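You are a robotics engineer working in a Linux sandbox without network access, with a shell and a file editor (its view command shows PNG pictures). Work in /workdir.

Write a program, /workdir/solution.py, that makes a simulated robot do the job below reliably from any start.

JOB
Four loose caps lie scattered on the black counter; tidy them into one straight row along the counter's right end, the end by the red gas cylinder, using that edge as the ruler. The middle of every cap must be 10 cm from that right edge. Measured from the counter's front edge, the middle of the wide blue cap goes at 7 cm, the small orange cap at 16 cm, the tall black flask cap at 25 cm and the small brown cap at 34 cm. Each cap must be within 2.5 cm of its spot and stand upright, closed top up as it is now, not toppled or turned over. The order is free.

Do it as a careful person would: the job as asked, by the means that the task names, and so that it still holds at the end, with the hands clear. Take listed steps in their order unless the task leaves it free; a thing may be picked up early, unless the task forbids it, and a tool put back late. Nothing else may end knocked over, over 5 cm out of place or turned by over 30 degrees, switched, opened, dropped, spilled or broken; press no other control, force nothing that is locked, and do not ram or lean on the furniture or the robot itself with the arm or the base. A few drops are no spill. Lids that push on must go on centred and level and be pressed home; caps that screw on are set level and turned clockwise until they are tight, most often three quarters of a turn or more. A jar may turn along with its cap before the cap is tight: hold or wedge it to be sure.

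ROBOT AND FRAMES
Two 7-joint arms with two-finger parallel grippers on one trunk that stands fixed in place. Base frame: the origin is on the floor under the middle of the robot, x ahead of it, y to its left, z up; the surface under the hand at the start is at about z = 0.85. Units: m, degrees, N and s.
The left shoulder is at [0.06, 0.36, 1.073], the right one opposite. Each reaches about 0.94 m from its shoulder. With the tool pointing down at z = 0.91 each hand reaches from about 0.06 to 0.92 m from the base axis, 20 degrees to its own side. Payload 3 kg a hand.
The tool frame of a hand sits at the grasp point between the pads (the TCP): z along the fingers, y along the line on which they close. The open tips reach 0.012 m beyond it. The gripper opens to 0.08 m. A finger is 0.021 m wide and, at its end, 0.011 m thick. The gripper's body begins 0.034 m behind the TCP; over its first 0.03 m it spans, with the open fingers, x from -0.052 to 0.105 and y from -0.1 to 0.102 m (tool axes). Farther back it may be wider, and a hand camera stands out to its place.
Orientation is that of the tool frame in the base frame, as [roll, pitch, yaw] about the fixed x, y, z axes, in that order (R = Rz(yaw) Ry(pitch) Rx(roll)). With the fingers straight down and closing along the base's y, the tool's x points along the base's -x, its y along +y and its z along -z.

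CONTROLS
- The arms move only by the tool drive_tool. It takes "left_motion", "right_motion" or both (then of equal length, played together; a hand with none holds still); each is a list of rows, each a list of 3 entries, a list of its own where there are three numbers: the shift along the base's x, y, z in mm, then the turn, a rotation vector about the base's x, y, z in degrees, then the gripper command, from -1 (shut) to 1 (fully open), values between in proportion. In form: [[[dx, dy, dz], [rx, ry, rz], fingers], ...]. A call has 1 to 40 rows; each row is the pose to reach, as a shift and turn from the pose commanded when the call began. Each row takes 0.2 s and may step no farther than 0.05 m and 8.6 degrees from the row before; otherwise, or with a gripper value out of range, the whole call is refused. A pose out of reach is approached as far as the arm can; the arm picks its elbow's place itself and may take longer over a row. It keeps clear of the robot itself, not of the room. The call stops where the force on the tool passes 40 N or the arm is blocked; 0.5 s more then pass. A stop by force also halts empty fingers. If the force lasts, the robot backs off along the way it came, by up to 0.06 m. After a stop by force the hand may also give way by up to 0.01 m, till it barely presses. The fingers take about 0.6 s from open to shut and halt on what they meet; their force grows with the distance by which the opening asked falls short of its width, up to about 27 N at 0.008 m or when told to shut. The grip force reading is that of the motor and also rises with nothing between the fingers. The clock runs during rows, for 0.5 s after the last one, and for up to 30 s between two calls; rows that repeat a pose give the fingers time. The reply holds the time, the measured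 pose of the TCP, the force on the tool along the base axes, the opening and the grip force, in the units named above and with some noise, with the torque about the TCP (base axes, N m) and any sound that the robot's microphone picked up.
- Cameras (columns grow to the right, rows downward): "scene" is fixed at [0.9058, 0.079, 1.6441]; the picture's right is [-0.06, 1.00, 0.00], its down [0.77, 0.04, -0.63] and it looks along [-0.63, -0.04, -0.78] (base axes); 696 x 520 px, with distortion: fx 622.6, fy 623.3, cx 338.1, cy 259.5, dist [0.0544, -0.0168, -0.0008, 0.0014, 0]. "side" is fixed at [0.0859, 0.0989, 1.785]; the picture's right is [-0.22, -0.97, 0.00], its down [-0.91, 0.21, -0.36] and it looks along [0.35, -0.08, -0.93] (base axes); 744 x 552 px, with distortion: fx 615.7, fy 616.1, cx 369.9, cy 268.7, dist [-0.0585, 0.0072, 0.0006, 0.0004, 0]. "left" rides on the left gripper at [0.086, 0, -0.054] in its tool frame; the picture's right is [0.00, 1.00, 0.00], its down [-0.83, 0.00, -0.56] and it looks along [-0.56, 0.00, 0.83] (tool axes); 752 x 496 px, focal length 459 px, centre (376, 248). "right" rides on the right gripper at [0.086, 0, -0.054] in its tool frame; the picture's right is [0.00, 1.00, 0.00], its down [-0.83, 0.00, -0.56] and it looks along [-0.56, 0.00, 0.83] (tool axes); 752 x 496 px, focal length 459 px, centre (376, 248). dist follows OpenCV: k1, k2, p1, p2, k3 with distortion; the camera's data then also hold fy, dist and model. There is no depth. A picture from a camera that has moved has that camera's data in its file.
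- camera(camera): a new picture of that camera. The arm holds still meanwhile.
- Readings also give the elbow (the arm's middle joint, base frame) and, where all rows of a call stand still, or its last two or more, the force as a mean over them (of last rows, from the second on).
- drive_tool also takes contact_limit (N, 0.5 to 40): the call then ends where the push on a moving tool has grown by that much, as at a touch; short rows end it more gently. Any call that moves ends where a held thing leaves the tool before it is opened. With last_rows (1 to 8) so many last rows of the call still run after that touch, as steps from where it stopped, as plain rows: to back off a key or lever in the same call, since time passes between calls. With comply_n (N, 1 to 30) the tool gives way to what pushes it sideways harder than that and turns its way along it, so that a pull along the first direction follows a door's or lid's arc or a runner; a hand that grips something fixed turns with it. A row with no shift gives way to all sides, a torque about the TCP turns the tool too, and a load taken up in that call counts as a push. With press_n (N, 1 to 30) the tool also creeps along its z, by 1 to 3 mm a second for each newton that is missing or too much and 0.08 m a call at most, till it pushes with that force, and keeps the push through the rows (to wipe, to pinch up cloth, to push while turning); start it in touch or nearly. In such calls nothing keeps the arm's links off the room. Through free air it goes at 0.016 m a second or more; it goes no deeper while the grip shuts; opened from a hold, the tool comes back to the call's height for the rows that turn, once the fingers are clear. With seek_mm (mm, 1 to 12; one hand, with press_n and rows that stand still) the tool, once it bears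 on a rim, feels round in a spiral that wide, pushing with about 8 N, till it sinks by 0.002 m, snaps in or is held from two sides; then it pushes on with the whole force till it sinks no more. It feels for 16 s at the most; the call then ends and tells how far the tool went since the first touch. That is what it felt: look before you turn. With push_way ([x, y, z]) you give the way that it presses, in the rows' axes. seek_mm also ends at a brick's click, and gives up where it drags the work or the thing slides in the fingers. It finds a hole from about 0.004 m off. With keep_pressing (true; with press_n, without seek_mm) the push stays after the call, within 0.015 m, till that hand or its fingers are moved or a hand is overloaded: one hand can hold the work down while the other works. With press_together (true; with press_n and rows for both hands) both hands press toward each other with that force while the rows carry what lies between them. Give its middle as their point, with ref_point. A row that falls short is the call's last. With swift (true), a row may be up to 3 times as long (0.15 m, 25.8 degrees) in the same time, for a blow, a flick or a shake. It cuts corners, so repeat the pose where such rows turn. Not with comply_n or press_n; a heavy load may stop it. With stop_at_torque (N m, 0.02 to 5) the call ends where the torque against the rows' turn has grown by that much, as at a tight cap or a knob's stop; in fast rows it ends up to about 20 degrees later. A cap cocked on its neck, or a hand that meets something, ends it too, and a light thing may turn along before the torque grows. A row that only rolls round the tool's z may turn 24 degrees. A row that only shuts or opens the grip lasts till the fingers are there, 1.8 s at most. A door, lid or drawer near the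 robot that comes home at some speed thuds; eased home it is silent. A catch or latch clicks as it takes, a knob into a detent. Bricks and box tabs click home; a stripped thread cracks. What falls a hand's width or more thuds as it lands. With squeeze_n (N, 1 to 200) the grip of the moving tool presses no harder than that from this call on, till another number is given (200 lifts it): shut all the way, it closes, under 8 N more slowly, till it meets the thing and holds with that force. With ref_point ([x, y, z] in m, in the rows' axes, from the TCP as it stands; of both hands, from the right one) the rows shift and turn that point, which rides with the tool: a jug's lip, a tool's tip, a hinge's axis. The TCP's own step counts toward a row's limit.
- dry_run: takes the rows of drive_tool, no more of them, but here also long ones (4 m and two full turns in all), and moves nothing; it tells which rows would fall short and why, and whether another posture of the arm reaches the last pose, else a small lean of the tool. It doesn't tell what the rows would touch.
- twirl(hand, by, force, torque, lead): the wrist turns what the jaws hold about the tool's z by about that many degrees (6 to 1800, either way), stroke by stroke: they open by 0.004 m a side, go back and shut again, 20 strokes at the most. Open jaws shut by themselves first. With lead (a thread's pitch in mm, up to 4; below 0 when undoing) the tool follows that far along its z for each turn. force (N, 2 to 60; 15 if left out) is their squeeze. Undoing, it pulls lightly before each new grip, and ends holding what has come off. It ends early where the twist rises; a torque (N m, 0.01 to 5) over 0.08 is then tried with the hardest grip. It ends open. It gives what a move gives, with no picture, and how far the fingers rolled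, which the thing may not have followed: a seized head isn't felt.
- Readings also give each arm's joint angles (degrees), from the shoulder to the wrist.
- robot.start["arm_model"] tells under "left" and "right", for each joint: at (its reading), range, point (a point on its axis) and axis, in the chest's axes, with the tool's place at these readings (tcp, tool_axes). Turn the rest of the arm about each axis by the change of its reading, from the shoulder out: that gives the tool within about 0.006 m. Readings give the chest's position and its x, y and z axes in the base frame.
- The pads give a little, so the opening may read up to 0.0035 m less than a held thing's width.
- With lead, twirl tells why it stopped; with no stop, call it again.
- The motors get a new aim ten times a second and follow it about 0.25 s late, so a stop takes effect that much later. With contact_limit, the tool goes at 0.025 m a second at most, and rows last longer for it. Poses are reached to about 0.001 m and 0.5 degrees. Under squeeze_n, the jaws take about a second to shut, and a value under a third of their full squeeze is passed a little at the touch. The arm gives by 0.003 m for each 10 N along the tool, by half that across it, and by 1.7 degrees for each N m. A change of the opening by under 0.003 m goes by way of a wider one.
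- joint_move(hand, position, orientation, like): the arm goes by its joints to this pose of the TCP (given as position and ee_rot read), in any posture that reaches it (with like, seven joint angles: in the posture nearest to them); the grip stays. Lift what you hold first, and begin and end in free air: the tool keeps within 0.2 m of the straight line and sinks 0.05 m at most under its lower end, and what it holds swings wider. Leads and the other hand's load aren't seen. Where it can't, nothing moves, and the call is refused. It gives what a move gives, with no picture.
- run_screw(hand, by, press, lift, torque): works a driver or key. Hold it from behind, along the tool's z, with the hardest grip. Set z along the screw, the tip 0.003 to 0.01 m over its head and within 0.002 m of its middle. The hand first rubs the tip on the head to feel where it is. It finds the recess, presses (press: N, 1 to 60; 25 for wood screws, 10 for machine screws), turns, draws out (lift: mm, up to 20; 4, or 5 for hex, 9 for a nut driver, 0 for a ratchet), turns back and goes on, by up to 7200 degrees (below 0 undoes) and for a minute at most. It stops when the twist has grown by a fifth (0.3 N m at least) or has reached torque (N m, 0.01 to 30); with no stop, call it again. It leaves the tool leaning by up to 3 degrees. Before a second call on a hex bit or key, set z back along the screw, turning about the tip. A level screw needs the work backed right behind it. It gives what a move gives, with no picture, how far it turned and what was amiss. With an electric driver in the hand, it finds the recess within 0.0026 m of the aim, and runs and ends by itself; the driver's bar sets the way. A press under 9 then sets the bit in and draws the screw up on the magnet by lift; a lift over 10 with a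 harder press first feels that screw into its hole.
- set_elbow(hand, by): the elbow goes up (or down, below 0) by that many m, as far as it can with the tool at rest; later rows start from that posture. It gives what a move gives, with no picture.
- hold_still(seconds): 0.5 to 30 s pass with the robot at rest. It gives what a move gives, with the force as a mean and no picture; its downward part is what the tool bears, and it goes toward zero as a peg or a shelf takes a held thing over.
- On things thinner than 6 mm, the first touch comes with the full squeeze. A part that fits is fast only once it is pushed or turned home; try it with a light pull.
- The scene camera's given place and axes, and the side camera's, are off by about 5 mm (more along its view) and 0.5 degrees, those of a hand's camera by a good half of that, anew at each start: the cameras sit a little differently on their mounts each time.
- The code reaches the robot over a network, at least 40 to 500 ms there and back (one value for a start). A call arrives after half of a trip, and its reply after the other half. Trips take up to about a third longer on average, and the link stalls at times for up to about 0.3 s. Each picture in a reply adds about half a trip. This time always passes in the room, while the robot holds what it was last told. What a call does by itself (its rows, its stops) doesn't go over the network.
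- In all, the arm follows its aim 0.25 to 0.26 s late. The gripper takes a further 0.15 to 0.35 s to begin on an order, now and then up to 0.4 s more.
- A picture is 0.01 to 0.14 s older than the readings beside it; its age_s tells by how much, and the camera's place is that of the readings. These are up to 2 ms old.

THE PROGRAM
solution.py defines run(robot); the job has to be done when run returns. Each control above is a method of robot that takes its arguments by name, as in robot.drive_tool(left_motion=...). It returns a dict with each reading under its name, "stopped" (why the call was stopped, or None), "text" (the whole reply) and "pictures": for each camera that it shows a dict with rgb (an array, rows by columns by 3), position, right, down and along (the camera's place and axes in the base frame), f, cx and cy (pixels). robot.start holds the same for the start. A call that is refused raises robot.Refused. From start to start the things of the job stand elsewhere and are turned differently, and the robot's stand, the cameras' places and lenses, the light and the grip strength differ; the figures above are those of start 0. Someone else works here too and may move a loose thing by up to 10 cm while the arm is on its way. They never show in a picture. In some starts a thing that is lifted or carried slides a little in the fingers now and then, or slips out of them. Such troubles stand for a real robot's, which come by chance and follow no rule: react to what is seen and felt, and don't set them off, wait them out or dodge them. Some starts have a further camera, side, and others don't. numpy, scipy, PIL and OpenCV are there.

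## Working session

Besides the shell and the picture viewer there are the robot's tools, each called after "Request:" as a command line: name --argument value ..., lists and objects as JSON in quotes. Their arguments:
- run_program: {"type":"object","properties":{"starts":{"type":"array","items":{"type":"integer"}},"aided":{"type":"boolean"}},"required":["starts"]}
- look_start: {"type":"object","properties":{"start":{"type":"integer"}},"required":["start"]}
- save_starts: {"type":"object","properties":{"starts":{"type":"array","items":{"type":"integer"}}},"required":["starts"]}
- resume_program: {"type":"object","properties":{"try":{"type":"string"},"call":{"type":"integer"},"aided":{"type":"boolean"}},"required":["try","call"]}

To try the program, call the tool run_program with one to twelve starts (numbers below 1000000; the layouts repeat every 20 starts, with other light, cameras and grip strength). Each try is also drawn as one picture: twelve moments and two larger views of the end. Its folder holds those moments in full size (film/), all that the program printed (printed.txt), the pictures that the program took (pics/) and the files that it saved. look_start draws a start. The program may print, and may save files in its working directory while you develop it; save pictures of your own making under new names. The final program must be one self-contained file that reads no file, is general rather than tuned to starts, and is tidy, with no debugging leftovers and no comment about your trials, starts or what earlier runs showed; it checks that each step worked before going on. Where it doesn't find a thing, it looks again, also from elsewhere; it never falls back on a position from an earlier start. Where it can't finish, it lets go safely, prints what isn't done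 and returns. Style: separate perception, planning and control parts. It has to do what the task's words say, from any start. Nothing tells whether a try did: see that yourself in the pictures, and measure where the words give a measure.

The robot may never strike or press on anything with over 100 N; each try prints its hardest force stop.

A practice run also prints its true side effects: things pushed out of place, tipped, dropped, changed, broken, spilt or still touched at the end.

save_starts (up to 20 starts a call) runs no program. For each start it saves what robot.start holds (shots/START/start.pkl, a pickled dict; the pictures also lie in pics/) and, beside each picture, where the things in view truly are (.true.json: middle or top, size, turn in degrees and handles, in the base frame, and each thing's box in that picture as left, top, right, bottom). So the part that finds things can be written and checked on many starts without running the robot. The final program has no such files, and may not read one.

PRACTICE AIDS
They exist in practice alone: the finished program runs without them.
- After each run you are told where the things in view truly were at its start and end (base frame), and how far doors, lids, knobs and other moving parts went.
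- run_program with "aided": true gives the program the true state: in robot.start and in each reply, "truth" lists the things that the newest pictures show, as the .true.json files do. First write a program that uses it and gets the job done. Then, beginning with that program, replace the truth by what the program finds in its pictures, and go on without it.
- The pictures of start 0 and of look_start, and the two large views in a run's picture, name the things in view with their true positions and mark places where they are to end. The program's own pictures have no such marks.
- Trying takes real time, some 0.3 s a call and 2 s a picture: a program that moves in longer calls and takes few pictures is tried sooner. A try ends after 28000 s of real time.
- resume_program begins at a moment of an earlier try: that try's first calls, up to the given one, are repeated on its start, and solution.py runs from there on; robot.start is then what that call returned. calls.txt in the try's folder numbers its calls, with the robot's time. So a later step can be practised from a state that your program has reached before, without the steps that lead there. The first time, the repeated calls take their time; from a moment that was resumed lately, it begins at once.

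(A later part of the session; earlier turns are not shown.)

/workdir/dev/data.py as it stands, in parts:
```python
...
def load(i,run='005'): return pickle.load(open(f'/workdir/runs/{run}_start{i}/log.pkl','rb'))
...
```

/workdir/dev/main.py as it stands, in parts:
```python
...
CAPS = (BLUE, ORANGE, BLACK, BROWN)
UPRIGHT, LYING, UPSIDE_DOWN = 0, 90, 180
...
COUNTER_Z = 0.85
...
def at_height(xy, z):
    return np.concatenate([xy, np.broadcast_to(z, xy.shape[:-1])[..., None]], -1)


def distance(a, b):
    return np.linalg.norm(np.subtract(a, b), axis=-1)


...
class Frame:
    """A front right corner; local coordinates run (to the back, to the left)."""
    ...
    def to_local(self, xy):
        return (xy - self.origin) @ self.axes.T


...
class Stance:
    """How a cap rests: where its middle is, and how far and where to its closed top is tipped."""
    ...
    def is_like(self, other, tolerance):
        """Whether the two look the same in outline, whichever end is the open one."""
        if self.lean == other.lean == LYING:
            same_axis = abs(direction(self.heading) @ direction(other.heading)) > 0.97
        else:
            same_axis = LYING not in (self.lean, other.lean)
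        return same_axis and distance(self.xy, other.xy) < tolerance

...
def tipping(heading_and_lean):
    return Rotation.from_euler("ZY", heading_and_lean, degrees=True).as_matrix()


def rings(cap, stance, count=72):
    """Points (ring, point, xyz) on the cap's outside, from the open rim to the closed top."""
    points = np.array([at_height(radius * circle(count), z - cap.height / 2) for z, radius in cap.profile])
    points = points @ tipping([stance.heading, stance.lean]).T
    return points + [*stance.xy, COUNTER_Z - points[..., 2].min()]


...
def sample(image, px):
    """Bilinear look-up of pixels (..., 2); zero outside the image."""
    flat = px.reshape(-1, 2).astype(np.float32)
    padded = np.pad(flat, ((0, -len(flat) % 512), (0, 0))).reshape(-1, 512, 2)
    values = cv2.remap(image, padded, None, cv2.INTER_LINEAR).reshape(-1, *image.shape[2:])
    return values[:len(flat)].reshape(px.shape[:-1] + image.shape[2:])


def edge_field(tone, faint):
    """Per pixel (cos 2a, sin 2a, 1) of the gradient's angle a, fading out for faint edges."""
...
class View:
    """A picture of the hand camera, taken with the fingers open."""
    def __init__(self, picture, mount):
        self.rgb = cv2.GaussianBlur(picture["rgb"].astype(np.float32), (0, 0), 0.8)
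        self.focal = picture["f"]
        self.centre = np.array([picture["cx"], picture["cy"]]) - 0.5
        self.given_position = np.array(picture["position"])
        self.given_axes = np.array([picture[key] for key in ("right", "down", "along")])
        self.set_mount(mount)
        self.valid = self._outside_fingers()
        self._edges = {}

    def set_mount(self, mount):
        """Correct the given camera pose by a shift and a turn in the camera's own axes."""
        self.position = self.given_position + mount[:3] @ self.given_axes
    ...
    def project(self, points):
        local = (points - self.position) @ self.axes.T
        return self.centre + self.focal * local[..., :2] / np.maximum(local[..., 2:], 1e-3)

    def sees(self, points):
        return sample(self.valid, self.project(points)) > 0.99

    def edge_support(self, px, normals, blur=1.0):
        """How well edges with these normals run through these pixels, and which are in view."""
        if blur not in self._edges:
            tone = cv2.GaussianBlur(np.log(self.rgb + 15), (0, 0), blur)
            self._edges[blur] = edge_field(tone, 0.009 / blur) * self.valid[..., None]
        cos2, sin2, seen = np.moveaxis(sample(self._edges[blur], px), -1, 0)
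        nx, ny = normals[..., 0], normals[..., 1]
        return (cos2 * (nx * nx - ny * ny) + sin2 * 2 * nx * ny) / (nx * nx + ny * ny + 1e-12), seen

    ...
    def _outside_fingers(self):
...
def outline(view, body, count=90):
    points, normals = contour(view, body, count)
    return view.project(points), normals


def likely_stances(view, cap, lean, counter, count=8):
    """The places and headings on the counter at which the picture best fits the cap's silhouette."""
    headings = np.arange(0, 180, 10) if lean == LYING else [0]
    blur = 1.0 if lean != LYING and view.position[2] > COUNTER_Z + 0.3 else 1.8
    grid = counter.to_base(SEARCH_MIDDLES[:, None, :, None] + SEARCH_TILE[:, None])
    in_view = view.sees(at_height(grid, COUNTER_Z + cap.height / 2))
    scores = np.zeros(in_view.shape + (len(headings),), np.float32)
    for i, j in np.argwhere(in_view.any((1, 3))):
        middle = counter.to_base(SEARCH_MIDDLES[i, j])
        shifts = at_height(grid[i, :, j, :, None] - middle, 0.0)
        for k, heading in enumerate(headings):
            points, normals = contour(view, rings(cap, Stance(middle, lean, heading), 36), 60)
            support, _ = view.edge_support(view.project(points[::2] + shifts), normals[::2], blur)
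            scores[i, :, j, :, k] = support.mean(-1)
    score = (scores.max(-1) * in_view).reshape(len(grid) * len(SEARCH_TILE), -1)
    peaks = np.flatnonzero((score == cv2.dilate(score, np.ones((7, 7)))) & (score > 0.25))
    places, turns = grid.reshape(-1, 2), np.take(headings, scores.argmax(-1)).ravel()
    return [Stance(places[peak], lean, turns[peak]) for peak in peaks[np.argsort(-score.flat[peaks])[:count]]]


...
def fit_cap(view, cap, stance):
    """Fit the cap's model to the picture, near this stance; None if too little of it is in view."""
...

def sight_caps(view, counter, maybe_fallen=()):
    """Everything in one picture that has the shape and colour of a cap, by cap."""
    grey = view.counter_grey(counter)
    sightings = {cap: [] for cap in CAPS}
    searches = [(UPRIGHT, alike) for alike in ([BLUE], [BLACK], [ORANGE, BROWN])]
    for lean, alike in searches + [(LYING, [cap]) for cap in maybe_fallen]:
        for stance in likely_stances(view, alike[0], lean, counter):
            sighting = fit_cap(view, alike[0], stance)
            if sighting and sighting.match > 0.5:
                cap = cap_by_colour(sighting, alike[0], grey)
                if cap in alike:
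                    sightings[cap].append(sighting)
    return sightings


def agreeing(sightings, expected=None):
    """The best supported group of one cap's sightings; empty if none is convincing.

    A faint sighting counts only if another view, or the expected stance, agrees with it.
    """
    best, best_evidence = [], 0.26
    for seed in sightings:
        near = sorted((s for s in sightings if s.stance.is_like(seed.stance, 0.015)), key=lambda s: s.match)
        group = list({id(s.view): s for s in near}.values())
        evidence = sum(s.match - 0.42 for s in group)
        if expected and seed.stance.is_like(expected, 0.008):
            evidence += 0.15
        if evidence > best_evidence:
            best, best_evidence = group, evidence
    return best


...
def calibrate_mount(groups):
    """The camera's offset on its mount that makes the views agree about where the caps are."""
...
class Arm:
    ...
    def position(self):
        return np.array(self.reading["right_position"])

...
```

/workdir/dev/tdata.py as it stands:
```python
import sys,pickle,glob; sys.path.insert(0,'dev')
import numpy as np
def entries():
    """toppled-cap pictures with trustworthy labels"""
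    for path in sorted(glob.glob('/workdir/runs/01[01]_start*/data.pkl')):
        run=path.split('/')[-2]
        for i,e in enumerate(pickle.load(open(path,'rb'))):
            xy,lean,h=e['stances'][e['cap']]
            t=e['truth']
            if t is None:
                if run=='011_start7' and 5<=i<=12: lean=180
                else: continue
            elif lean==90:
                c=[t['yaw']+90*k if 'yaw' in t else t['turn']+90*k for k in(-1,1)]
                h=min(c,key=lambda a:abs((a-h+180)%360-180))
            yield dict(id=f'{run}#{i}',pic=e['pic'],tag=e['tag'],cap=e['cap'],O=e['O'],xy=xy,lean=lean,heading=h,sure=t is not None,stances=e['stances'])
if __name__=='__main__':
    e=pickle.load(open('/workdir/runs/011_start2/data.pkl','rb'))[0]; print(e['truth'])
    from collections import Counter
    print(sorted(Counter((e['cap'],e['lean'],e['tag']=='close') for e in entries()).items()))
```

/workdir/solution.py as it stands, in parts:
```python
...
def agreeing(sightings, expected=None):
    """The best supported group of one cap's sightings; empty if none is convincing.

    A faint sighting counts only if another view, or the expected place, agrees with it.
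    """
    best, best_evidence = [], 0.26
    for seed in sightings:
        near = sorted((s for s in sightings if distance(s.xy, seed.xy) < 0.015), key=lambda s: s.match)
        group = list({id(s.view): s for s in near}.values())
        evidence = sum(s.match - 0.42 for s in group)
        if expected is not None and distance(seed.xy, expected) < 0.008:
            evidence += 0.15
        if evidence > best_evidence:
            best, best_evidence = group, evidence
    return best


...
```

View /tmp/m1.png

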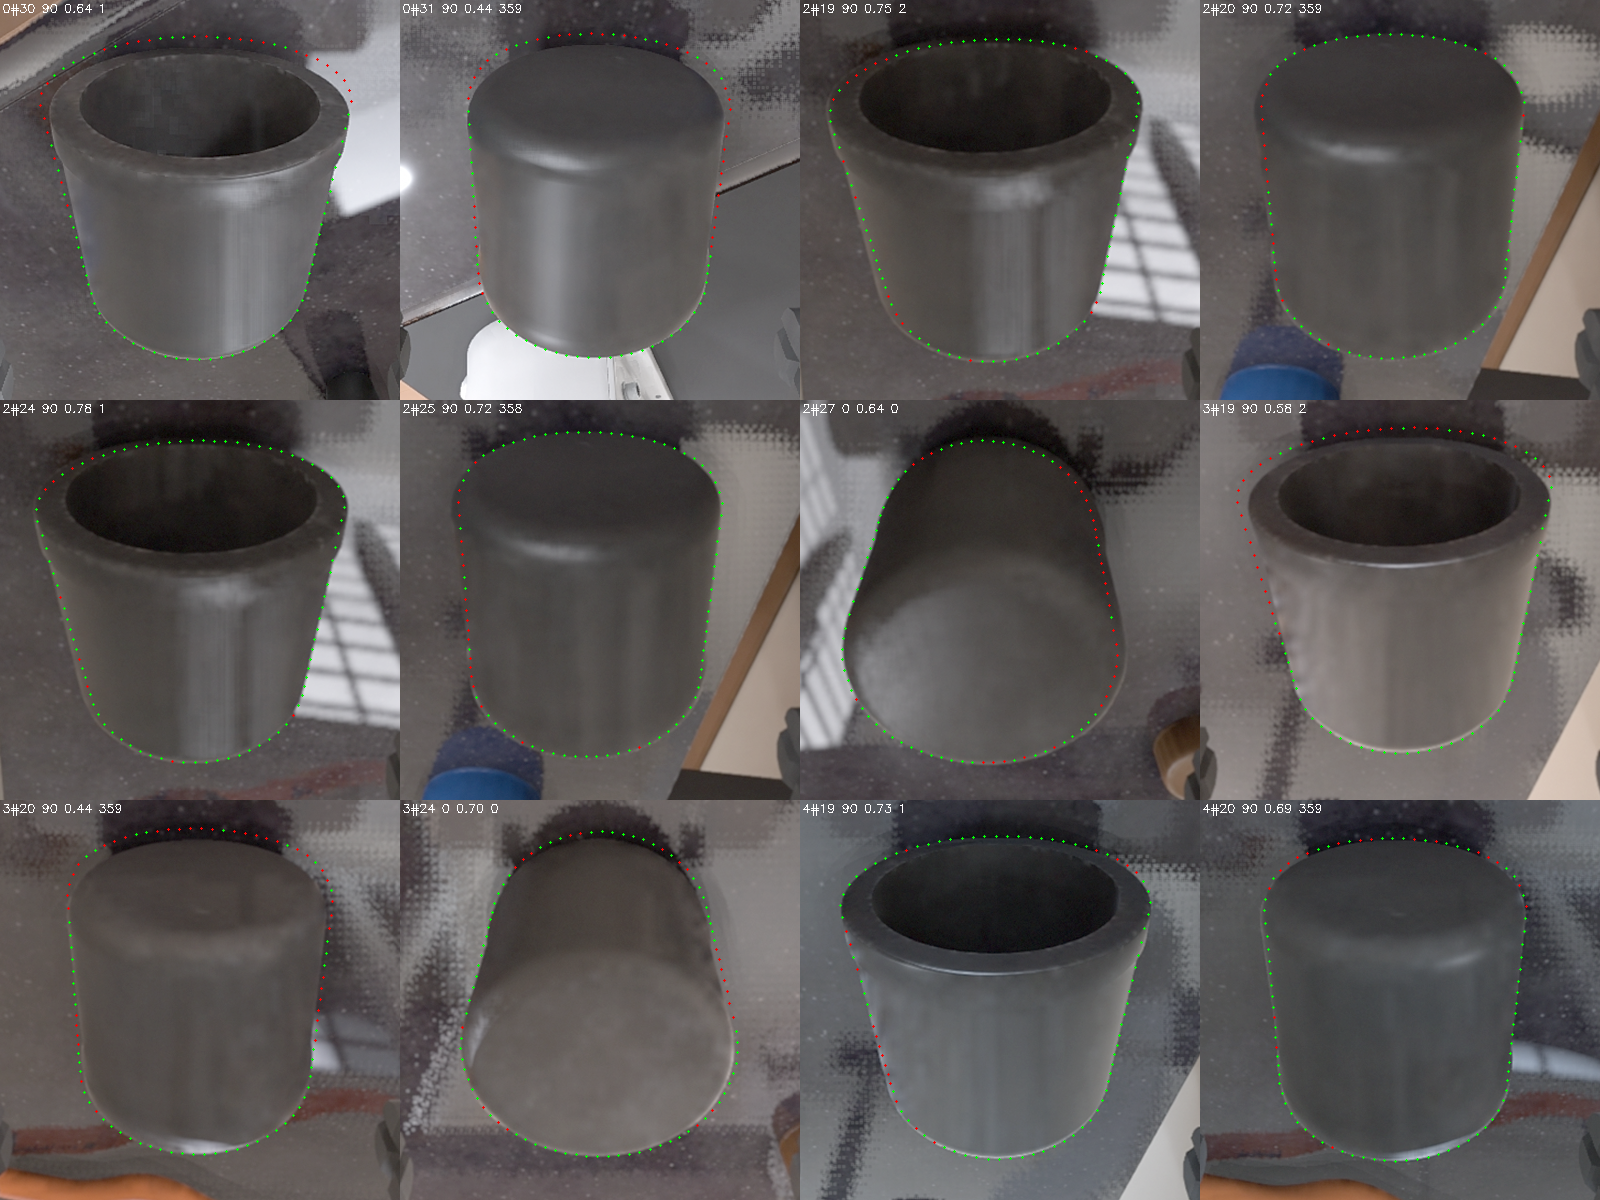

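```bash
cd /workdir && cat > dev/tmount.py <<'EOF'
import sys,time,pickle; sys.path.insert(0,'dev')
from main import *
import tdata
np.set_printoptions(precision=1,suppress=True,linewidth=200)
E=list(tdata.entries()); M={}
for n,e in enumerate(E):
    run=e['id'].split('#')[0]
    if run in M or e['tag']!='view0' or E[n+1]['tag']!='view1': continue
    views=[View(x['pic'],np.zeros(6)) for x in E[n:n+3]]; c=Frame(e['O'],0.)
    seen=[sight_caps(v,c) for v in views]
    groups={cap:agreeing([s for ss in seen for s in ss[cap]]) for cap in CAPS if cap.name!=e['cap']}
    M[run]=calibrate_mount(groups); print(run,M[run]*1e3,[len(g) for g in groups.values()])
pickle.dump(M,open('dev/mounts2.pkl','wb'))
EOF
python dev/tmount.py
cat > /tmp/c3.py <<'EOF'
import sys,pickle; sys.path.insert(0,'dev')
from main import *
import tdata
from collections import defaultdict
np.set_printoptions(precision=2,suppress=True,linewidth=200)
M=pickle.load(open('dev/mounts2.pkl','rb')); G=defaultdict(list)
for e in tdata.entries():
    if not e['sure'] or (e['cap']!='black' and e['tag']!='close'): continue
    cap={c.name:c for c in CAPS}[e['cap']]; v=View(e['pic'],M[e['id'].split('#')[0]]); st=Stance(e['xy'],e['lean'],e['heading']); s=fit_cap(v,cap,st)
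    if not s: continue
    o=outline(v,rings(cap,s.stance))
    G[e['cap'],e['lean'],e['tag']=='close'].append([v.edge_support(*o,b)[0].mean() for b in(1.,1.8,2.6)]+[distance(s.stance.xy,st.xy)*1e3])
for k,v in sorted(G.items()): v=np.array(v); print(k,len(v),'min',v.min(0),'med',np.median(v,0),'max',v.max(0))
EOF
python /tmp/c3.py
```

```text
010_start0 [ 1.3 -1.7 -0.6 -0.2 -0.9  0.5] [3, 3, 3]
011_start10 [-0.  -2.3 -1.  -2.7  6.8  4. ] [3, 3, 3]
011_start2 [ 1.8  0.5  0.1  0.3 -0.8 -2.6] [3, 3, 3]
011_start3 [ 0.1  0.1 -0.1  0.5 -0.1  1. ] [3, 3, 3]
011_start4 [ 1.2  0.5 -2.7  1.7 -1.   1.2] [3, 3, 3]
011_start5 [-1.7  2.2 -1.4 -0.2  1.  -1.5] [3, 3, 3]
011_start6 [-0.7  0.6  1.5  3.1  3.   1.1] [3, 3, 3]
011_start7 [-2.3 -0.1 -2.1  3.1  3.9  0. ] [3, 3, 3]
011_start8 [ 1.1 -2.1  0.1 -6.8  2.7  2.3] [3, 3, 3]
('black', 0, False) 11 min [0.52 0.4  0.28 0.29] med [0.69 0.68 0.64 1.89] max [0.78 0.76 0.74 3.65]
('black', 0, True) 4 min [0.57 0.62 0.65 2.03] med [0.68 0.74 0.78 2.74] max [0.76 0.82 0.81 3.53]
('black', 90, False) 13 min [0.54 0.48 0.4  0.51] med [0.66 0.64 0.58 1.55] max [0.85 0.87 0.87 3.29]
('black', 90, True) 12 min [0.47 0.46 0.46 0.86] med [0.69 0.71 0.72 2.39] max [0.8  0.83 0.83 4.17]
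('blue', 0, True) 5 min [0.78 0.81 0.83 0.95] med [0.84 0.88 0.87 1.36] max [0.88 0.91 0.92 2.46]
('blue', 90, True) 20 min [0.71 0.78 0.83 0.42] med [0.85 0.89 0.92 1.21] max [0.94 0.95 0.95 3.07]
('blue', 180, True) 4 min [0.87 0.91 0.9  1.3 ] med [0.89 0.93 0.92 1.59] max [0.94 0.94 0.95 2.29]
('brown', 0, True) 5 min [0.71 0.73 0.74 0.09] med [0.82 0.86 0.85 0.79] max [0.9  0.91 0.9  0.97]
('brown', 90, True) 2 min [0.82 0.86 0.85 1.  ] med [0.84 0.89 0.9  1.27] max [0.87 0.93 0.94 1.55]
('brown', 180, True) 2 min [0.76 0.77 0.79 0.67] med [0.77 0.79 0.79 0.89] max [0.77 0.8  0.8  1.11]
('orange', 0, True) 4 min [0.94 0.94 0.93 0.71] med [0.96 0.97 0.96 1.11] max [0.97 0.97 0.98 1.66]
('orange', 90, True) 14 min [0.94 0.95 0.95 0.09] med [0.97 0.97 0.97 0.86] max [0.99 0.99 0.99 1.86]
('orange', 180, True) 4 min [0.93 0.93 0.92 0.8 ] med [0.97 0.97 0.96 0.92] max [0.97 0.98 0.97 1.41]
```

```bash
cd /workdir && python - <<'EOF'
s=open('dev/main.py').read()
s=s.replace('''        self.valid = self._outside_fingers()
        self._edges = {}
''','''        self.valid = self._outside_fingers()
        blur = 1.0 if self.position[2] > COUNTER_Z + 0.3 else 1.8
        tone = cv2.GaussianBlur(np.log(self.rgb + 15), (0, 0), blur)
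        self.edges = edge_field(tone, 0.009 / blur) * self.valid[..., None]
''')
s=s.replace('''    def edge_support(self, px, normals, blur=1.0):
        """How well edges with these normals run through these pixels, and which are in view."""
        if blur not in self._edges:
            tone = cv2.GaussianBlur(np.log(self.rgb + 15), (0, 0), blur)
            self._edges[blur] = edge_field(tone, 0.009 / blur) * self.valid[..., None]
        cos2, sin2, seen = np.moveaxis(sample(self._edges[blur], px), -1, 0)
''','''    def edge_support(self, px, normals):
        """How well edges with these normals run through these pixels, and which are in view."""
        cos2, sin2, seen = np.moveaxis(sample(self.edges, px), -1, 0)
''')
s=s.replace('''    blur = 1.0 if lean != LYING and view.position[2] > COUNTER_Z + 0.3 else 1.8
''','').replace("normals[::2], blur)","normals[::2])")
s=s.replace('''def likely_stances(view, cap, lean, counter, count=8):''','''def likely_stances(view, cap, lean, counter, stove, count=8):''')
s=s.replace('''    in_view = view.sees(at_height(grid, COUNTER_Z + cap.height / 2))
''','''    in_view = view.sees(at_height(grid, COUNTER_Z + cap.height / 2)) & (stove.to_local(grid) < 0).any(-1)
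''')
s=s.replace('def sight_caps(view, counter, maybe_fallen=()):','def sight_caps(view, counter, stove, maybe_fallen=()):').replace("likely_stances(view, alike[0], lean, counter)","likely_stances(view, alike[0], lean, counter, stove)")
s=s.replace('''        if expected and seed.stance.is_like(expected, 0.008):''','''        if expected and distance(seed.stance.xy, expected.xy) < 0.015:''').replace("or the expected stance, agrees","or the expected place, agrees")
open('dev/main.py','w').write(s)
EOF
cat > /tmp/c4.py <<'EOF'
import sys,pickle; sys.path.insert(0,'dev')
from main import *
import tdata
from collections import defaultdict
np.set_printoptions(precision=2,suppress=True,linewidth=200)
M=pickle.load(open('dev/mounts2.pkl','rb')); G=defaultdict(list)
def feats(v,cap,st):
    body=rings(cap,st,36); mid=body[[0,-1]].mean(1); axis=(mid[1]-mid[0])/cap.height
    ray=v.position-mid.mean(0); f=axis@ray/np.linalg.norm(ray); c=mid[int(f>0)]
    spokes=body[0]-mid[0]
    radii=np.arange(.3,1.001,.025)
    tone=np.log(sample(v.rgb,v.project(c+radii[:,None,None]*spokes)).max(-1)+10)
    rimband=(radii>.86)&(radii<.98); inner=(radii>.5)&(radii<.8)
    a=tone[rimband].max(0)-np.median(tone[inner],0)
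    b=tone[rimband].max(0)-tone[inner].min(0)
    # floor vs wall spread
    spread=np.percentile(tone[radii<.8],90)-np.percentile(tone[radii<.8],10)
    rough=np.abs(np.diff(tone[radii<.8],2,axis=0)).mean()*30
    return abs(f),[np.median(a),np.percentile(a,25),np.median(b),np.percentile(b,25),spread,rough]
for e in tdata.entries():
    cap={c.name:c for c in CAPS}[e['cap']]; v=View(e['pic'],M[e['id'].split('#')[0]]); st=Stance(e['xy'],e['lean'],e['heading'])
    if not e['sure']: continue
    ax=tipping([st.heading,st.lean])[:,2]; is_open=ax@(v.position-[*st.xy,.87])<0
    s=fit_cap(v,cap,st if st.lean==90 else Stance(st.xy))
    if not s: continue
    f,x=feats(v,cap,s.stance)
    if f<.3: continue
    G[e['tag']=='close',e['cap'],e['lean']==90,bool(is_open)].append(x)
for k,v in sorted(G.items()): v=np.array(v); print(k,len(v),'min',v.min(0),'max',v.max(0))
EOF
python /tmp/c4.py
```

```text
(False, 'black', False, False) 10 min [-0.09 -0.18 -0.05 -0.17  0.11  0.14] max [0.18 0.05 0.21 0.08 0.22 1.03]
(False, 'black', True, False) 5 min [ 0.08 -0.29  0.15 -0.1   0.26  0.13] max [0.27 0.05 0.32 0.19 0.48 0.25]
(False, 'black', True, True) 2 min [ 0.19 -0.05  0.22  0.12  0.4   0.26] max [ 0.27 -0.    0.28  0.13  0.45  0.27]
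(False, 'blue', False, False) 10 min [ 0.01 -0.02  0.01 -0.    0.03  0.03] max [0.04 0.01 0.05 0.02 0.06 0.05]
(False, 'blue', False, True) 10 min [0.3  0.08 0.42 0.13 0.3  0.17] max [0.54 0.37 0.78 0.42 0.46 0.65]
(False, 'blue', True, False) 12 min [-0.03 -0.18 -0.01 -0.13  0.19  0.03] max [ 0.04 -0.06  0.05 -0.04  0.28  0.07]
(False, 'brown', False, False) 18 min [-0.   -0.06  0.02 -0.05  0.03  0.03] max [0.07 0.04 0.1  0.07 0.06 0.1 ]
(False, 'brown', False, True) 6 min [0.63 0.32 0.78 0.52 0.49 0.36] max [0.66 0.58 0.82 0.74 0.7  0.72]
(False, 'brown', True, True) 1 min [0.3  0.07 0.34 0.12 0.62 0.19] max [0.3  0.07 0.34 0.12 0.62 0.19]
(False, 'orange', False, False) 8 min [-0.05 -0.07 -0.04 -0.07  0.03  0.02] max [-0.02 -0.04 -0.01 -0.03  0.05  0.03]
(False, 'orange', False, True) 12 min [0.28 0.14 0.4  0.28 0.25 0.15] max [0.64 0.5  0.94 0.83 0.71 0.74]
(False, 'orange', True, False) 2 min [-0.1  -0.37 -0.09 -0.25  0.2   0.05] max [-0.04 -0.25 -0.02 -0.18  0.31  0.05]
(False, 'orange', True, True) 4 min [0.24 0.01 0.31 0.04 0.3  0.1 ] max [0.45 0.03 0.5  0.11 0.64 0.32]
(True, 'black', False, False) 4 min [-0.13 -0.37 -0.04 -0.27  0.24  0.46] max [ 0.04 -0.24  0.08 -0.17  1.    0.6 ]
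(True, 'black', True, False) 6 min [ 0.35 -0.16  0.38  0.02  0.12  0.53] max [0.45 0.29 0.58 0.34 1.   1.17]
(True, 'black', True, True) 6 min [ 0.46 -0.31  0.51 -0.1   0.44  0.86] max [0.65 0.39 0.76 0.43 0.61 1.34]
(True, 'blue', False, False) 5 min [0.02 0.   0.04 0.01 0.06 0.1 ] max [0.04 0.02 0.07 0.03 0.16 0.12]
(True, 'blue', False, True) 4 min [0.42 0.23 0.64 0.35 0.59 1.19] max [0.84 0.44 1.12 0.57 1.06 1.43]
(True, 'blue', True, False) 10 min [ 0.02 -0.04  0.04  0.01  0.16  0.12] max [0.07 0.02 0.08 0.03 0.26 0.2 ]
(True, 'blue', True, True) 10 min [ 0.15 -0.02  0.2   0.06  0.48  0.74] max [0.51 0.23 0.56 0.33 1.09 2.45]
(True, 'brown', False, False) 5 min [-0.03 -0.1   0.05 -0.06  0.03  0.09] max [0.1  0.06 0.13 0.07 0.23 0.27]
(True, 'brown', False, True) 2 min [0.88 0.35 1.08 0.39 0.91 1.27] max [1.17 0.64 1.5  0.85 1.69 1.36]
(True, 'brown', True, False) 1 min [ 0.35 -0.03  0.37 -0.01  0.17  0.23] max [ 0.35 -0.03  0.37 -0.01  0.17  0.23]
(True, 'brown', True, True) 1 min [0.5  0.18 0.55 0.26 0.82 0.6 ] max [0.5  0.18 0.55 0.26 0.82 0.6 ]
(True, 'orange', False, False) 4 min [-0.03 -0.06 -0.02 -0.05  0.06  0.06] max [ 0.01 -0.    0.02  0.01  0.08  0.07]
(True, 'orange', False, True) 4 min [0.57 0.45 0.76 0.6  0.62 0.76] max [0.79 0.56 1.02 0.76 0.91 1.05]
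(True, 'orange', True, False) 6 min [-0.04 -0.33 -0.02 -0.27  0.17  0.09] max [ 0.06 -0.12  0.06 -0.07  0.24  0.12]
(True, 'orange', True, True) 6 min [0.32 0.08 0.41 0.18 0.51 0.35] max [0.74 0.21 0.82 0.38 0.99 0.62]
```

```bash
cd /workdir && python - <<'EOF'
s=open('/tmp/c4.py').read()
a=s.index("    radii=np.arange"); b=s.index("for e in tdata")
s=s[:a]+'''    def tone(radii): return np.log(sample(v.rgb,v.project(c+radii[:,None,None]*spokes/cap.radius)).max(-1)+10)
    inner=tone(np.linspace(.3,.85,16)*cap.profile[-1][1]); rim=tone(np.linspace(.875,.975,5)*cap.radius)
    a=rim.max(0)-np.median(inner[6:],0); a2=rim.max(0)-np.median(inner,0)
    return abs(f),[np.median(a),np.median(a2),np.ptp(np.percentile(inner,[10,90])),inner.std()]
'''+s[b:]
open('/tmp/c4.py','w').write(s)
EOF
python /tmp/c4.py
```

```text
(False, 'black', False, False) 10 min [-0.1  -0.08  0.06  0.03] max [0.18 0.18 0.18 0.06]
(False, 'black', True, False) 5 min [0.09 0.09 0.16 0.07] max [0.25 0.24 0.31 0.12]
(False, 'black', True, True) 2 min [0.19 0.18 0.27 0.12] max [0.24 0.2  0.33 0.13]
(False, 'blue', False, False) 10 min [0.01 0.   0.03 0.01] max [0.04 0.04 0.06 0.02]
(False, 'blue', False, True) 10 min [0.3  0.33 0.31 0.15] max [0.54 0.52 0.47 0.2 ]
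(False, 'blue', True, False) 12 min [-0.03 -0.04  0.2   0.08] max [0.04 0.04 0.29 0.12]
(False, 'brown', False, False) 18 min [-0.   -0.    0.03  0.01] max [0.08 0.08 0.06 0.04]
(False, 'brown', False, True) 6 min [0.62 0.48 0.48 0.19] max [0.66 0.68 0.68 0.26]
(False, 'brown', True, True) 1 min [0.32 0.33 0.6  0.23] max [0.32 0.33 0.6  0.23]
(False, 'orange', False, False) 8 min [-0.05 -0.05  0.03  0.01] max [-0.02 -0.02  0.05  0.02]
(False, 'orange', False, True) 12 min [0.3  0.31 0.24 0.1 ] max [0.65 0.57 0.7  0.26]
(False, 'orange', True, False) 2 min [-0.11 -0.1   0.19  0.07] max [-0.04 -0.05  0.3   0.12]
(False, 'orange', True, True) 4 min [0.26 0.3  0.29 0.1 ] max [0.47 0.48 0.62 0.23]
(True, 'black', False, False) 4 min [-0.18 -0.21  0.2   0.07] max [0.04 0.03 0.93 0.36]
(True, 'black', True, False) 6 min [0.32 0.33 0.09 0.03] max [0.43 0.41 0.35 0.22]
(True, 'black', True, True) 6 min [0.41 0.39 0.31 0.13] max [0.6  0.6  0.5  0.19]
(True, 'blue', False, False) 5 min [0.03 0.03 0.06 0.02] max [0.04 0.06 0.16 0.06]
(True, 'blue', False, True) 4 min [0.42 0.43 0.59 0.25] max [0.83 0.92 1.02 0.39]
(True, 'blue', True, False) 10 min [0.02 0.01 0.18 0.07] max [0.07 0.05 0.26 0.11]
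(True, 'blue', True, True) 10 min [0.13 0.16 0.49 0.2 ] max [0.51 0.48 1.08 0.4 ]
(True, 'brown', False, False) 5 min [-0.03 -0.02  0.03  0.01] max [0.09 0.09 0.22 0.09]
(True, 'brown', False, True) 2 min [0.9  0.89 0.92 0.35] max [1.2  1.21 1.7  0.65]
(True, 'brown', True, False) 1 min [0.35 0.35 0.16 0.08] max [0.35 0.35 0.16 0.08]
(True, 'brown', True, True) 1 min [0.51 0.54 0.82 0.3 ] max [0.51 0.54 0.82 0.3 ]
(True, 'orange', False, False) 4 min [-0.03 -0.03  0.06  0.02] max [0.01 0.01 0.08 0.03]
(True, 'orange', False, True) 4 min [0.59 0.69 0.62 0.24] max [0.81 0.93 0.89 0.34]
(True, 'orange', True, False) 6 min [-0.04 -0.04  0.16  0.07] max [0.06 0.06 0.23 0.1 ]
(True, 'orange', True, True) 6 min [0.31 0.37 0.5  0.18] max [0.73 0.72 0.97 0.36]
```

```bash
cd /workdir && for s in 2 3; do echo == $s; grep -v elbow runs/011_start$s/log.txt | cut -c1-260; done
```

```text
== 2
blue 0 [  0.39    0.01    0.869  40.    -32.      0.38   -0.08    0.883 -10.     58.   ] lift 0.026 cost 1.0703339244227839
  take True 0.0641 18.5 [-0.  0. -0.] [-85.6, -21.1, 129.0, 152.7, -31.0, -21.7, 42.4] None
  carry None 0.0799 [0. 0. 0.] [-116.8, -31.4, 141.3, 117.5, 42.9, 97.8, 10.1] None
  truth {'name': 'lid', 'centre': [0.376, -0.076, 0.883], 'size': [0.066, 0.065, 0.026], 'yaw': -100.0, 'tilt': 90, 'foot_top_z': [0.837, 0.929]} predicted heading -10.0
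blue 90 [  0.37   -0.075   0.883 -10.    -40.      0.38   -0.08    0.869 -10.     50.   ] lift 0.026 cost 0.20685696115779317
  take True 0.0648 18.4 [0.    0.001 0.   ] [-43.1, 89.4, 89.2, 158.3, -124.7, 111.0, 118.9] None
  carry None 0.0797 [-0.     0.001 -0.   ] [-46.4, 83.1, 79.9, 122.7, -39.6, 85.4, 77.9] None
  truth {'name': 'lid', 'centre': [0.381, -0.079, 0.863], 'size': [0.066, 0.065, 0.026], 'yaw': -55.0, 'tilt': 180, 'foot_top_z': [0.85, 0.876]} predicted heading -24.245057876761035
blue 180 [  0.381  -0.079   0.869 -10.     50.      0.38   -0.08    0.883 -10.    -40.   ] lift 0.026 cost 0.26443596408576525
  take True 0.0646 18.9 [-0.001 -0.001  0.001] [-17.8, 31.0, 47.6, 125.5, 10.1, 71.9, 37.1] None
  carry None 0.0796 [ 0. -0. -0.] [-38.7, -38.6, 97.3, 162.8, -4.1, -0.9, 78.9] None
  truth {'name': 'lid', 'centre': [0.386, -0.08, 0.883], 'size': [0.066, 0.065, 0.026], 'yaw': -100.0, 'tilt': 90, 'foot_top_z': [0.837, 0.929]} predicted heading -10.0
blue 90 [  0.392  -0.081   0.883 -10.     58.      0.38   -0.08    0.869 -10.    -32.   ] lift 0.026 cost 0.20476351735855977
  take True 0.0651 18.7 [-0.  0.  0.] [5.3, 27.7, 22.1, 118.1, 22.9, 85.1, 27.2] None
  carry None 0.0798 [ 0.  0. -0.] [-48.8, -23.5, 93.8, 157.3, -50.4, 5.3, 108.9] None
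  truth {'name': 'lid', 'centre': [0.38, -0.08, 0.863], 'size': [0.066, 0.065, 0.026], 'yaw': -148.0, 'tilt': 0, 'foot_top_z': [0.85, 0.876]} predicted heading -174.5268707245795
blue 0 [ 0.38  -0.08   0.868 40.     0.     0.37  -0.1    0.868 40.     0.   ] lift 0.026 cost 0.13616247685122987
  take True 0.0651 18.0 [0. 0. 0.] [20.0, 2.6, 20.9, 151.9, -2.7, 25.5, 3.6] None
  carry None 0.0796 [-0.     0.001  0.001] [19.5, -0.4, 20.6, 155.6, -0.3, 24.5, 0.7] None
black 0 [ 0.37   0.13   0.897 40.     0.     0.48  -0.11   0.897 40.     0.   ] lift 0.037000000000000005 cost 1.7826315310622354
  take True 0.0716 18.6 [-0.     0.001  0.   ] [30.7, 21.5, 27.6, 120.4, -15.4, 41.3, 28.4] None
  carry slipped or was stopped on the way 0.0655 [-0.07   0.105  0.038] [19.1, 3.8, 26.4, 136.7, -3.2, 39.9, 8.0] stopped in row 7 (right hand): the held thing left the tool; the commanded pose is now the measured one
black 0 [  0.401   0.014   0.907  10.    -40.      0.58   -0.12    0.887  10.     50.   ] lift 0.037000000000000005 cost 1.8334450331749441
  take True 0.0724 18.7 [-0.001  0.    -0.   ] [-31.8, 34.3, 83.0, 144.0, -105.5, 53.0, 118.6] None
  carry None 0.0802 [-0.001 -0.    -0.001] [-15.7, 72.5, 65.3, 68.2, -34.2, 115.9, 38.3] None
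  truth {'name': 'flask cup', 'centre': [0.558, -0.129, 0.886], 'size': [0.074, 0.072, 0.066], 'yaw': -80.0, 'tilt': 90, 'foot_top_z': [0.85, 0.922]} predicted heading 9.999999999999998
black 90 [  0.529  -0.134   0.887  10.    -40.      0.58   -0.12    0.912  10.     50.   ] lift 0.037000000000000005 cost 0.2598258837739942
  take True 0.073 18.8 [-0.  0. -0.] [-99.5, -25.3, 128.0, 152.4, -5.0, -25.6, 32.8] None
  carry met something at its new place 0.0729 [-0.051 -0.014  0.012] [-112.0, -13.0, 148.9, 151.1, 34.6, -21.3, -6.7] None
  truth {'name': 'flask cup', 'centre': [0.562, -0.129, 0.886], 'size': [0.074, 0.072, 0.066], 'yaw': -80.0, 'tilt': 90, 'foot_top_z': [0.85, 0.922]} predicted heading 9.999999999999998
black 90 [  0.585  -0.125   0.887  10.     50.      0.58   -0.12    0.907  10.    -40.   ] lift 0.037000000000000005 cost 0.5782548418714504
  take True 0.0732 18.8 [ 0.     0.    -0.001] [-133.0, -60.8, 136.3, 66.2, 35.5, 117.3, -6.7] None
  carry None 0.08 [-0.    -0.001  0.001] [-119.2, -21.0, 150.3, 143.0, 18.9, -18.9, 6.0] None
  truth {'name': 'flask cup', 'centre': [0.58, -0.12, 0.883], 'size': [0.074, 0.072, 0.066], 'yaw': -80.0, 'tilt': 0, 'foot_top_z': [0.85, 0.916]} predicted heading 171.32474342870444
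== 3
blue 0 [  0.39    0.01    0.869  40.    -32.      0.38   -0.08    0.883 -10.     58.   ] lift 0.026 cost 1.0703339244227839
  take True 0.064 26.4 [-0.    -0.001 -0.001] [-86.8, -20.5, 130.9, 153.3, -27.4, -21.5, 39.1] None
  carry None 0.0801 [-0.    -0.001  0.001] [-113.7, -32.4, 138.0, 117.6, 43.9, 98.9, 9.1] None
  truth {'name': 'lid', 'centre': [0.377, -0.077, 0.883], 'size': [0.066, 0.065, 0.026], 'yaw': -100.0, 'tilt': 90, 'foot_top_z': [0.837, 0.929]} predicted heading -10.0
blue 90 [  0.371  -0.076   0.883 -10.    -40.      0.38   -0.08    0.869 -10.     50.   ] lift 0.026 cost 0.19805149970652858
  take True 0.0647 26.0 [-0.001 -0.     0.   ] [-43.4, 89.9, 89.2, 158.5, -124.9, 111.5, 118.5] None
  carry None 0.0801 [ 0.001  0.001 -0.   ] [-46.2, 82.5, 79.7, 122.5, -39.1, 85.4, 77.6] None
  truth {'name': 'lid', 'centre': [0.381, -0.08, 0.863], 'size': [0.066, 0.065, 0.026], 'yaw': -52.0, 'tilt': 180, 'foot_top_z': [0.85, 0.876]} predicted heading -24.245057876761035
blue 180 [  0.381  -0.08    0.869 -10.     50.      0.38   -0.08    0.883 -10.    -40.   ] lift 0.026 cost 0.26178199989469836
  take True 0.065 26.4 [0.001 0.    0.001] [-20.8, 33.0, 50.7, 125.3, 7.5, 71.7, 39.2] None
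  carry None 0.0801 [-0.001  0.001  0.   ] [-38.0, -39.6, 99.0, 162.7, 3.5, -0.5, 74.2] None
  truth {'name': 'lid', 'centre': [0.385, -0.08, 0.882], 'size': [0.066, 0.065, 0.026], 'yaw': -100.0, 'tilt': 90, 'foot_top_z': [0.836, 0.929]} predicted heading -10.0
blue 90 [  0.391  -0.081   0.883 -10.     58.      0.38   -0.08    0.869 -10.    -32.   ] lift 0.026 cost 0.19890560848076472
  take True 0.0653 26.5 [ 0.    -0.001  0.001] [1.1, 28.4, 26.4, 118.3, 21.0, 84.6, 28.8] None
  carry None 0.08 [-0.     0.001 -0.   ] [-48.8, -23.3, 94.1, 157.5, -47.9, 5.2, 106.6] None
  truth {'name': 'lid', 'centre': [0.38, -0.079, 0.863], 'size': [0.066, 0.065, 0.026], 'yaw': -150.0, 'tilt': 0, 'foot_top_z': [0.85, 0.876]} predicted heading -174.5268707245795
blue 0 [ 0.38  -0.079  0.868 40.     0.     0.37  -0.1    0.868 40.     0.   ] lift 0.026 cost 0.1417235909770273
  take True 0.065 26.2 [-0.002 -0.002 -0.   ] [20.9, 2.5, 20.0, 152.0, -2.4, 25.8, 3.2] None
  carry None 0.0801 [ 0.001 -0.001  0.   ] [20.3, -0.2, 19.7, 155.5, -0.2, 24.8, 0.3] None
black 0 [ 0.37   0.13   0.897 40.     0.     0.48  -0.11   0.897 40.     0.   ] lift 0.037000000000000005 cost 1.8040221462463089
  take True 0.0714 25.3 [-0.001 -0.001 -0.   ] [31.1, 21.2, 27.0, 120.8, -14.6, 40.9, 27.6] None
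  carry None 0.0801 [ 0.001 -0.     0.   ] [12.1, 7.0, 18.3, 139.5, -3.9, 33.8, -6.6] None
black 0 [  0.481  -0.11    0.912  10.     50.      0.58   -0.12    0.887  10.    -40.   ] lift 0.037000000000000005 cost 0.7154864894893856
  take True 0.0718 25.9 [0.001 0.001 0.   ] [8.2, 33.6, 20.1, 98.7, 4.2, 97.2, 18.6] None
  carry None 0.0801 [ 0.    -0.    -0.001] [-9.2, 20.9, 29.5, 128.1, -118.1, 15.2, 119.0] None
  truth {'name': 'flask cup', 'centre': [0.608, -0.109, 0.886], 'size': [0.074, 0.072, 0.066], 'yaw': -80.0, 'tilt': 90, 'foot_top_z': [0.85, 0.922]} predicted heading -170.0
black 90 [  0.579  -0.114   0.887  10.    -40.      0.6    -0.12    0.912  20.     50.   ] lift 0.037000000000000005 cost 12.183033924346221
  take True 0.0726 26.3 [-0.002  0.     0.   ] [-7.8, 20.6, 28.8, 128.2, -117.1, 15.3, 118.9] None
  carry None 0.08 [ 0.001 -0.     0.002] [3.1, 61.5, 37.6, 56.1, -20.9, 120.2, 16.8] None
  truth {'name': 'flask cup', 'centre': [0.6, -0.121, 0.883], 'size': [0.074, 0.072, 0.066], 'yaw': -70.0, 'tilt': 0, 'foot_top_z': [0.85, 0.916]} predicted heading 88.97516412644038
```

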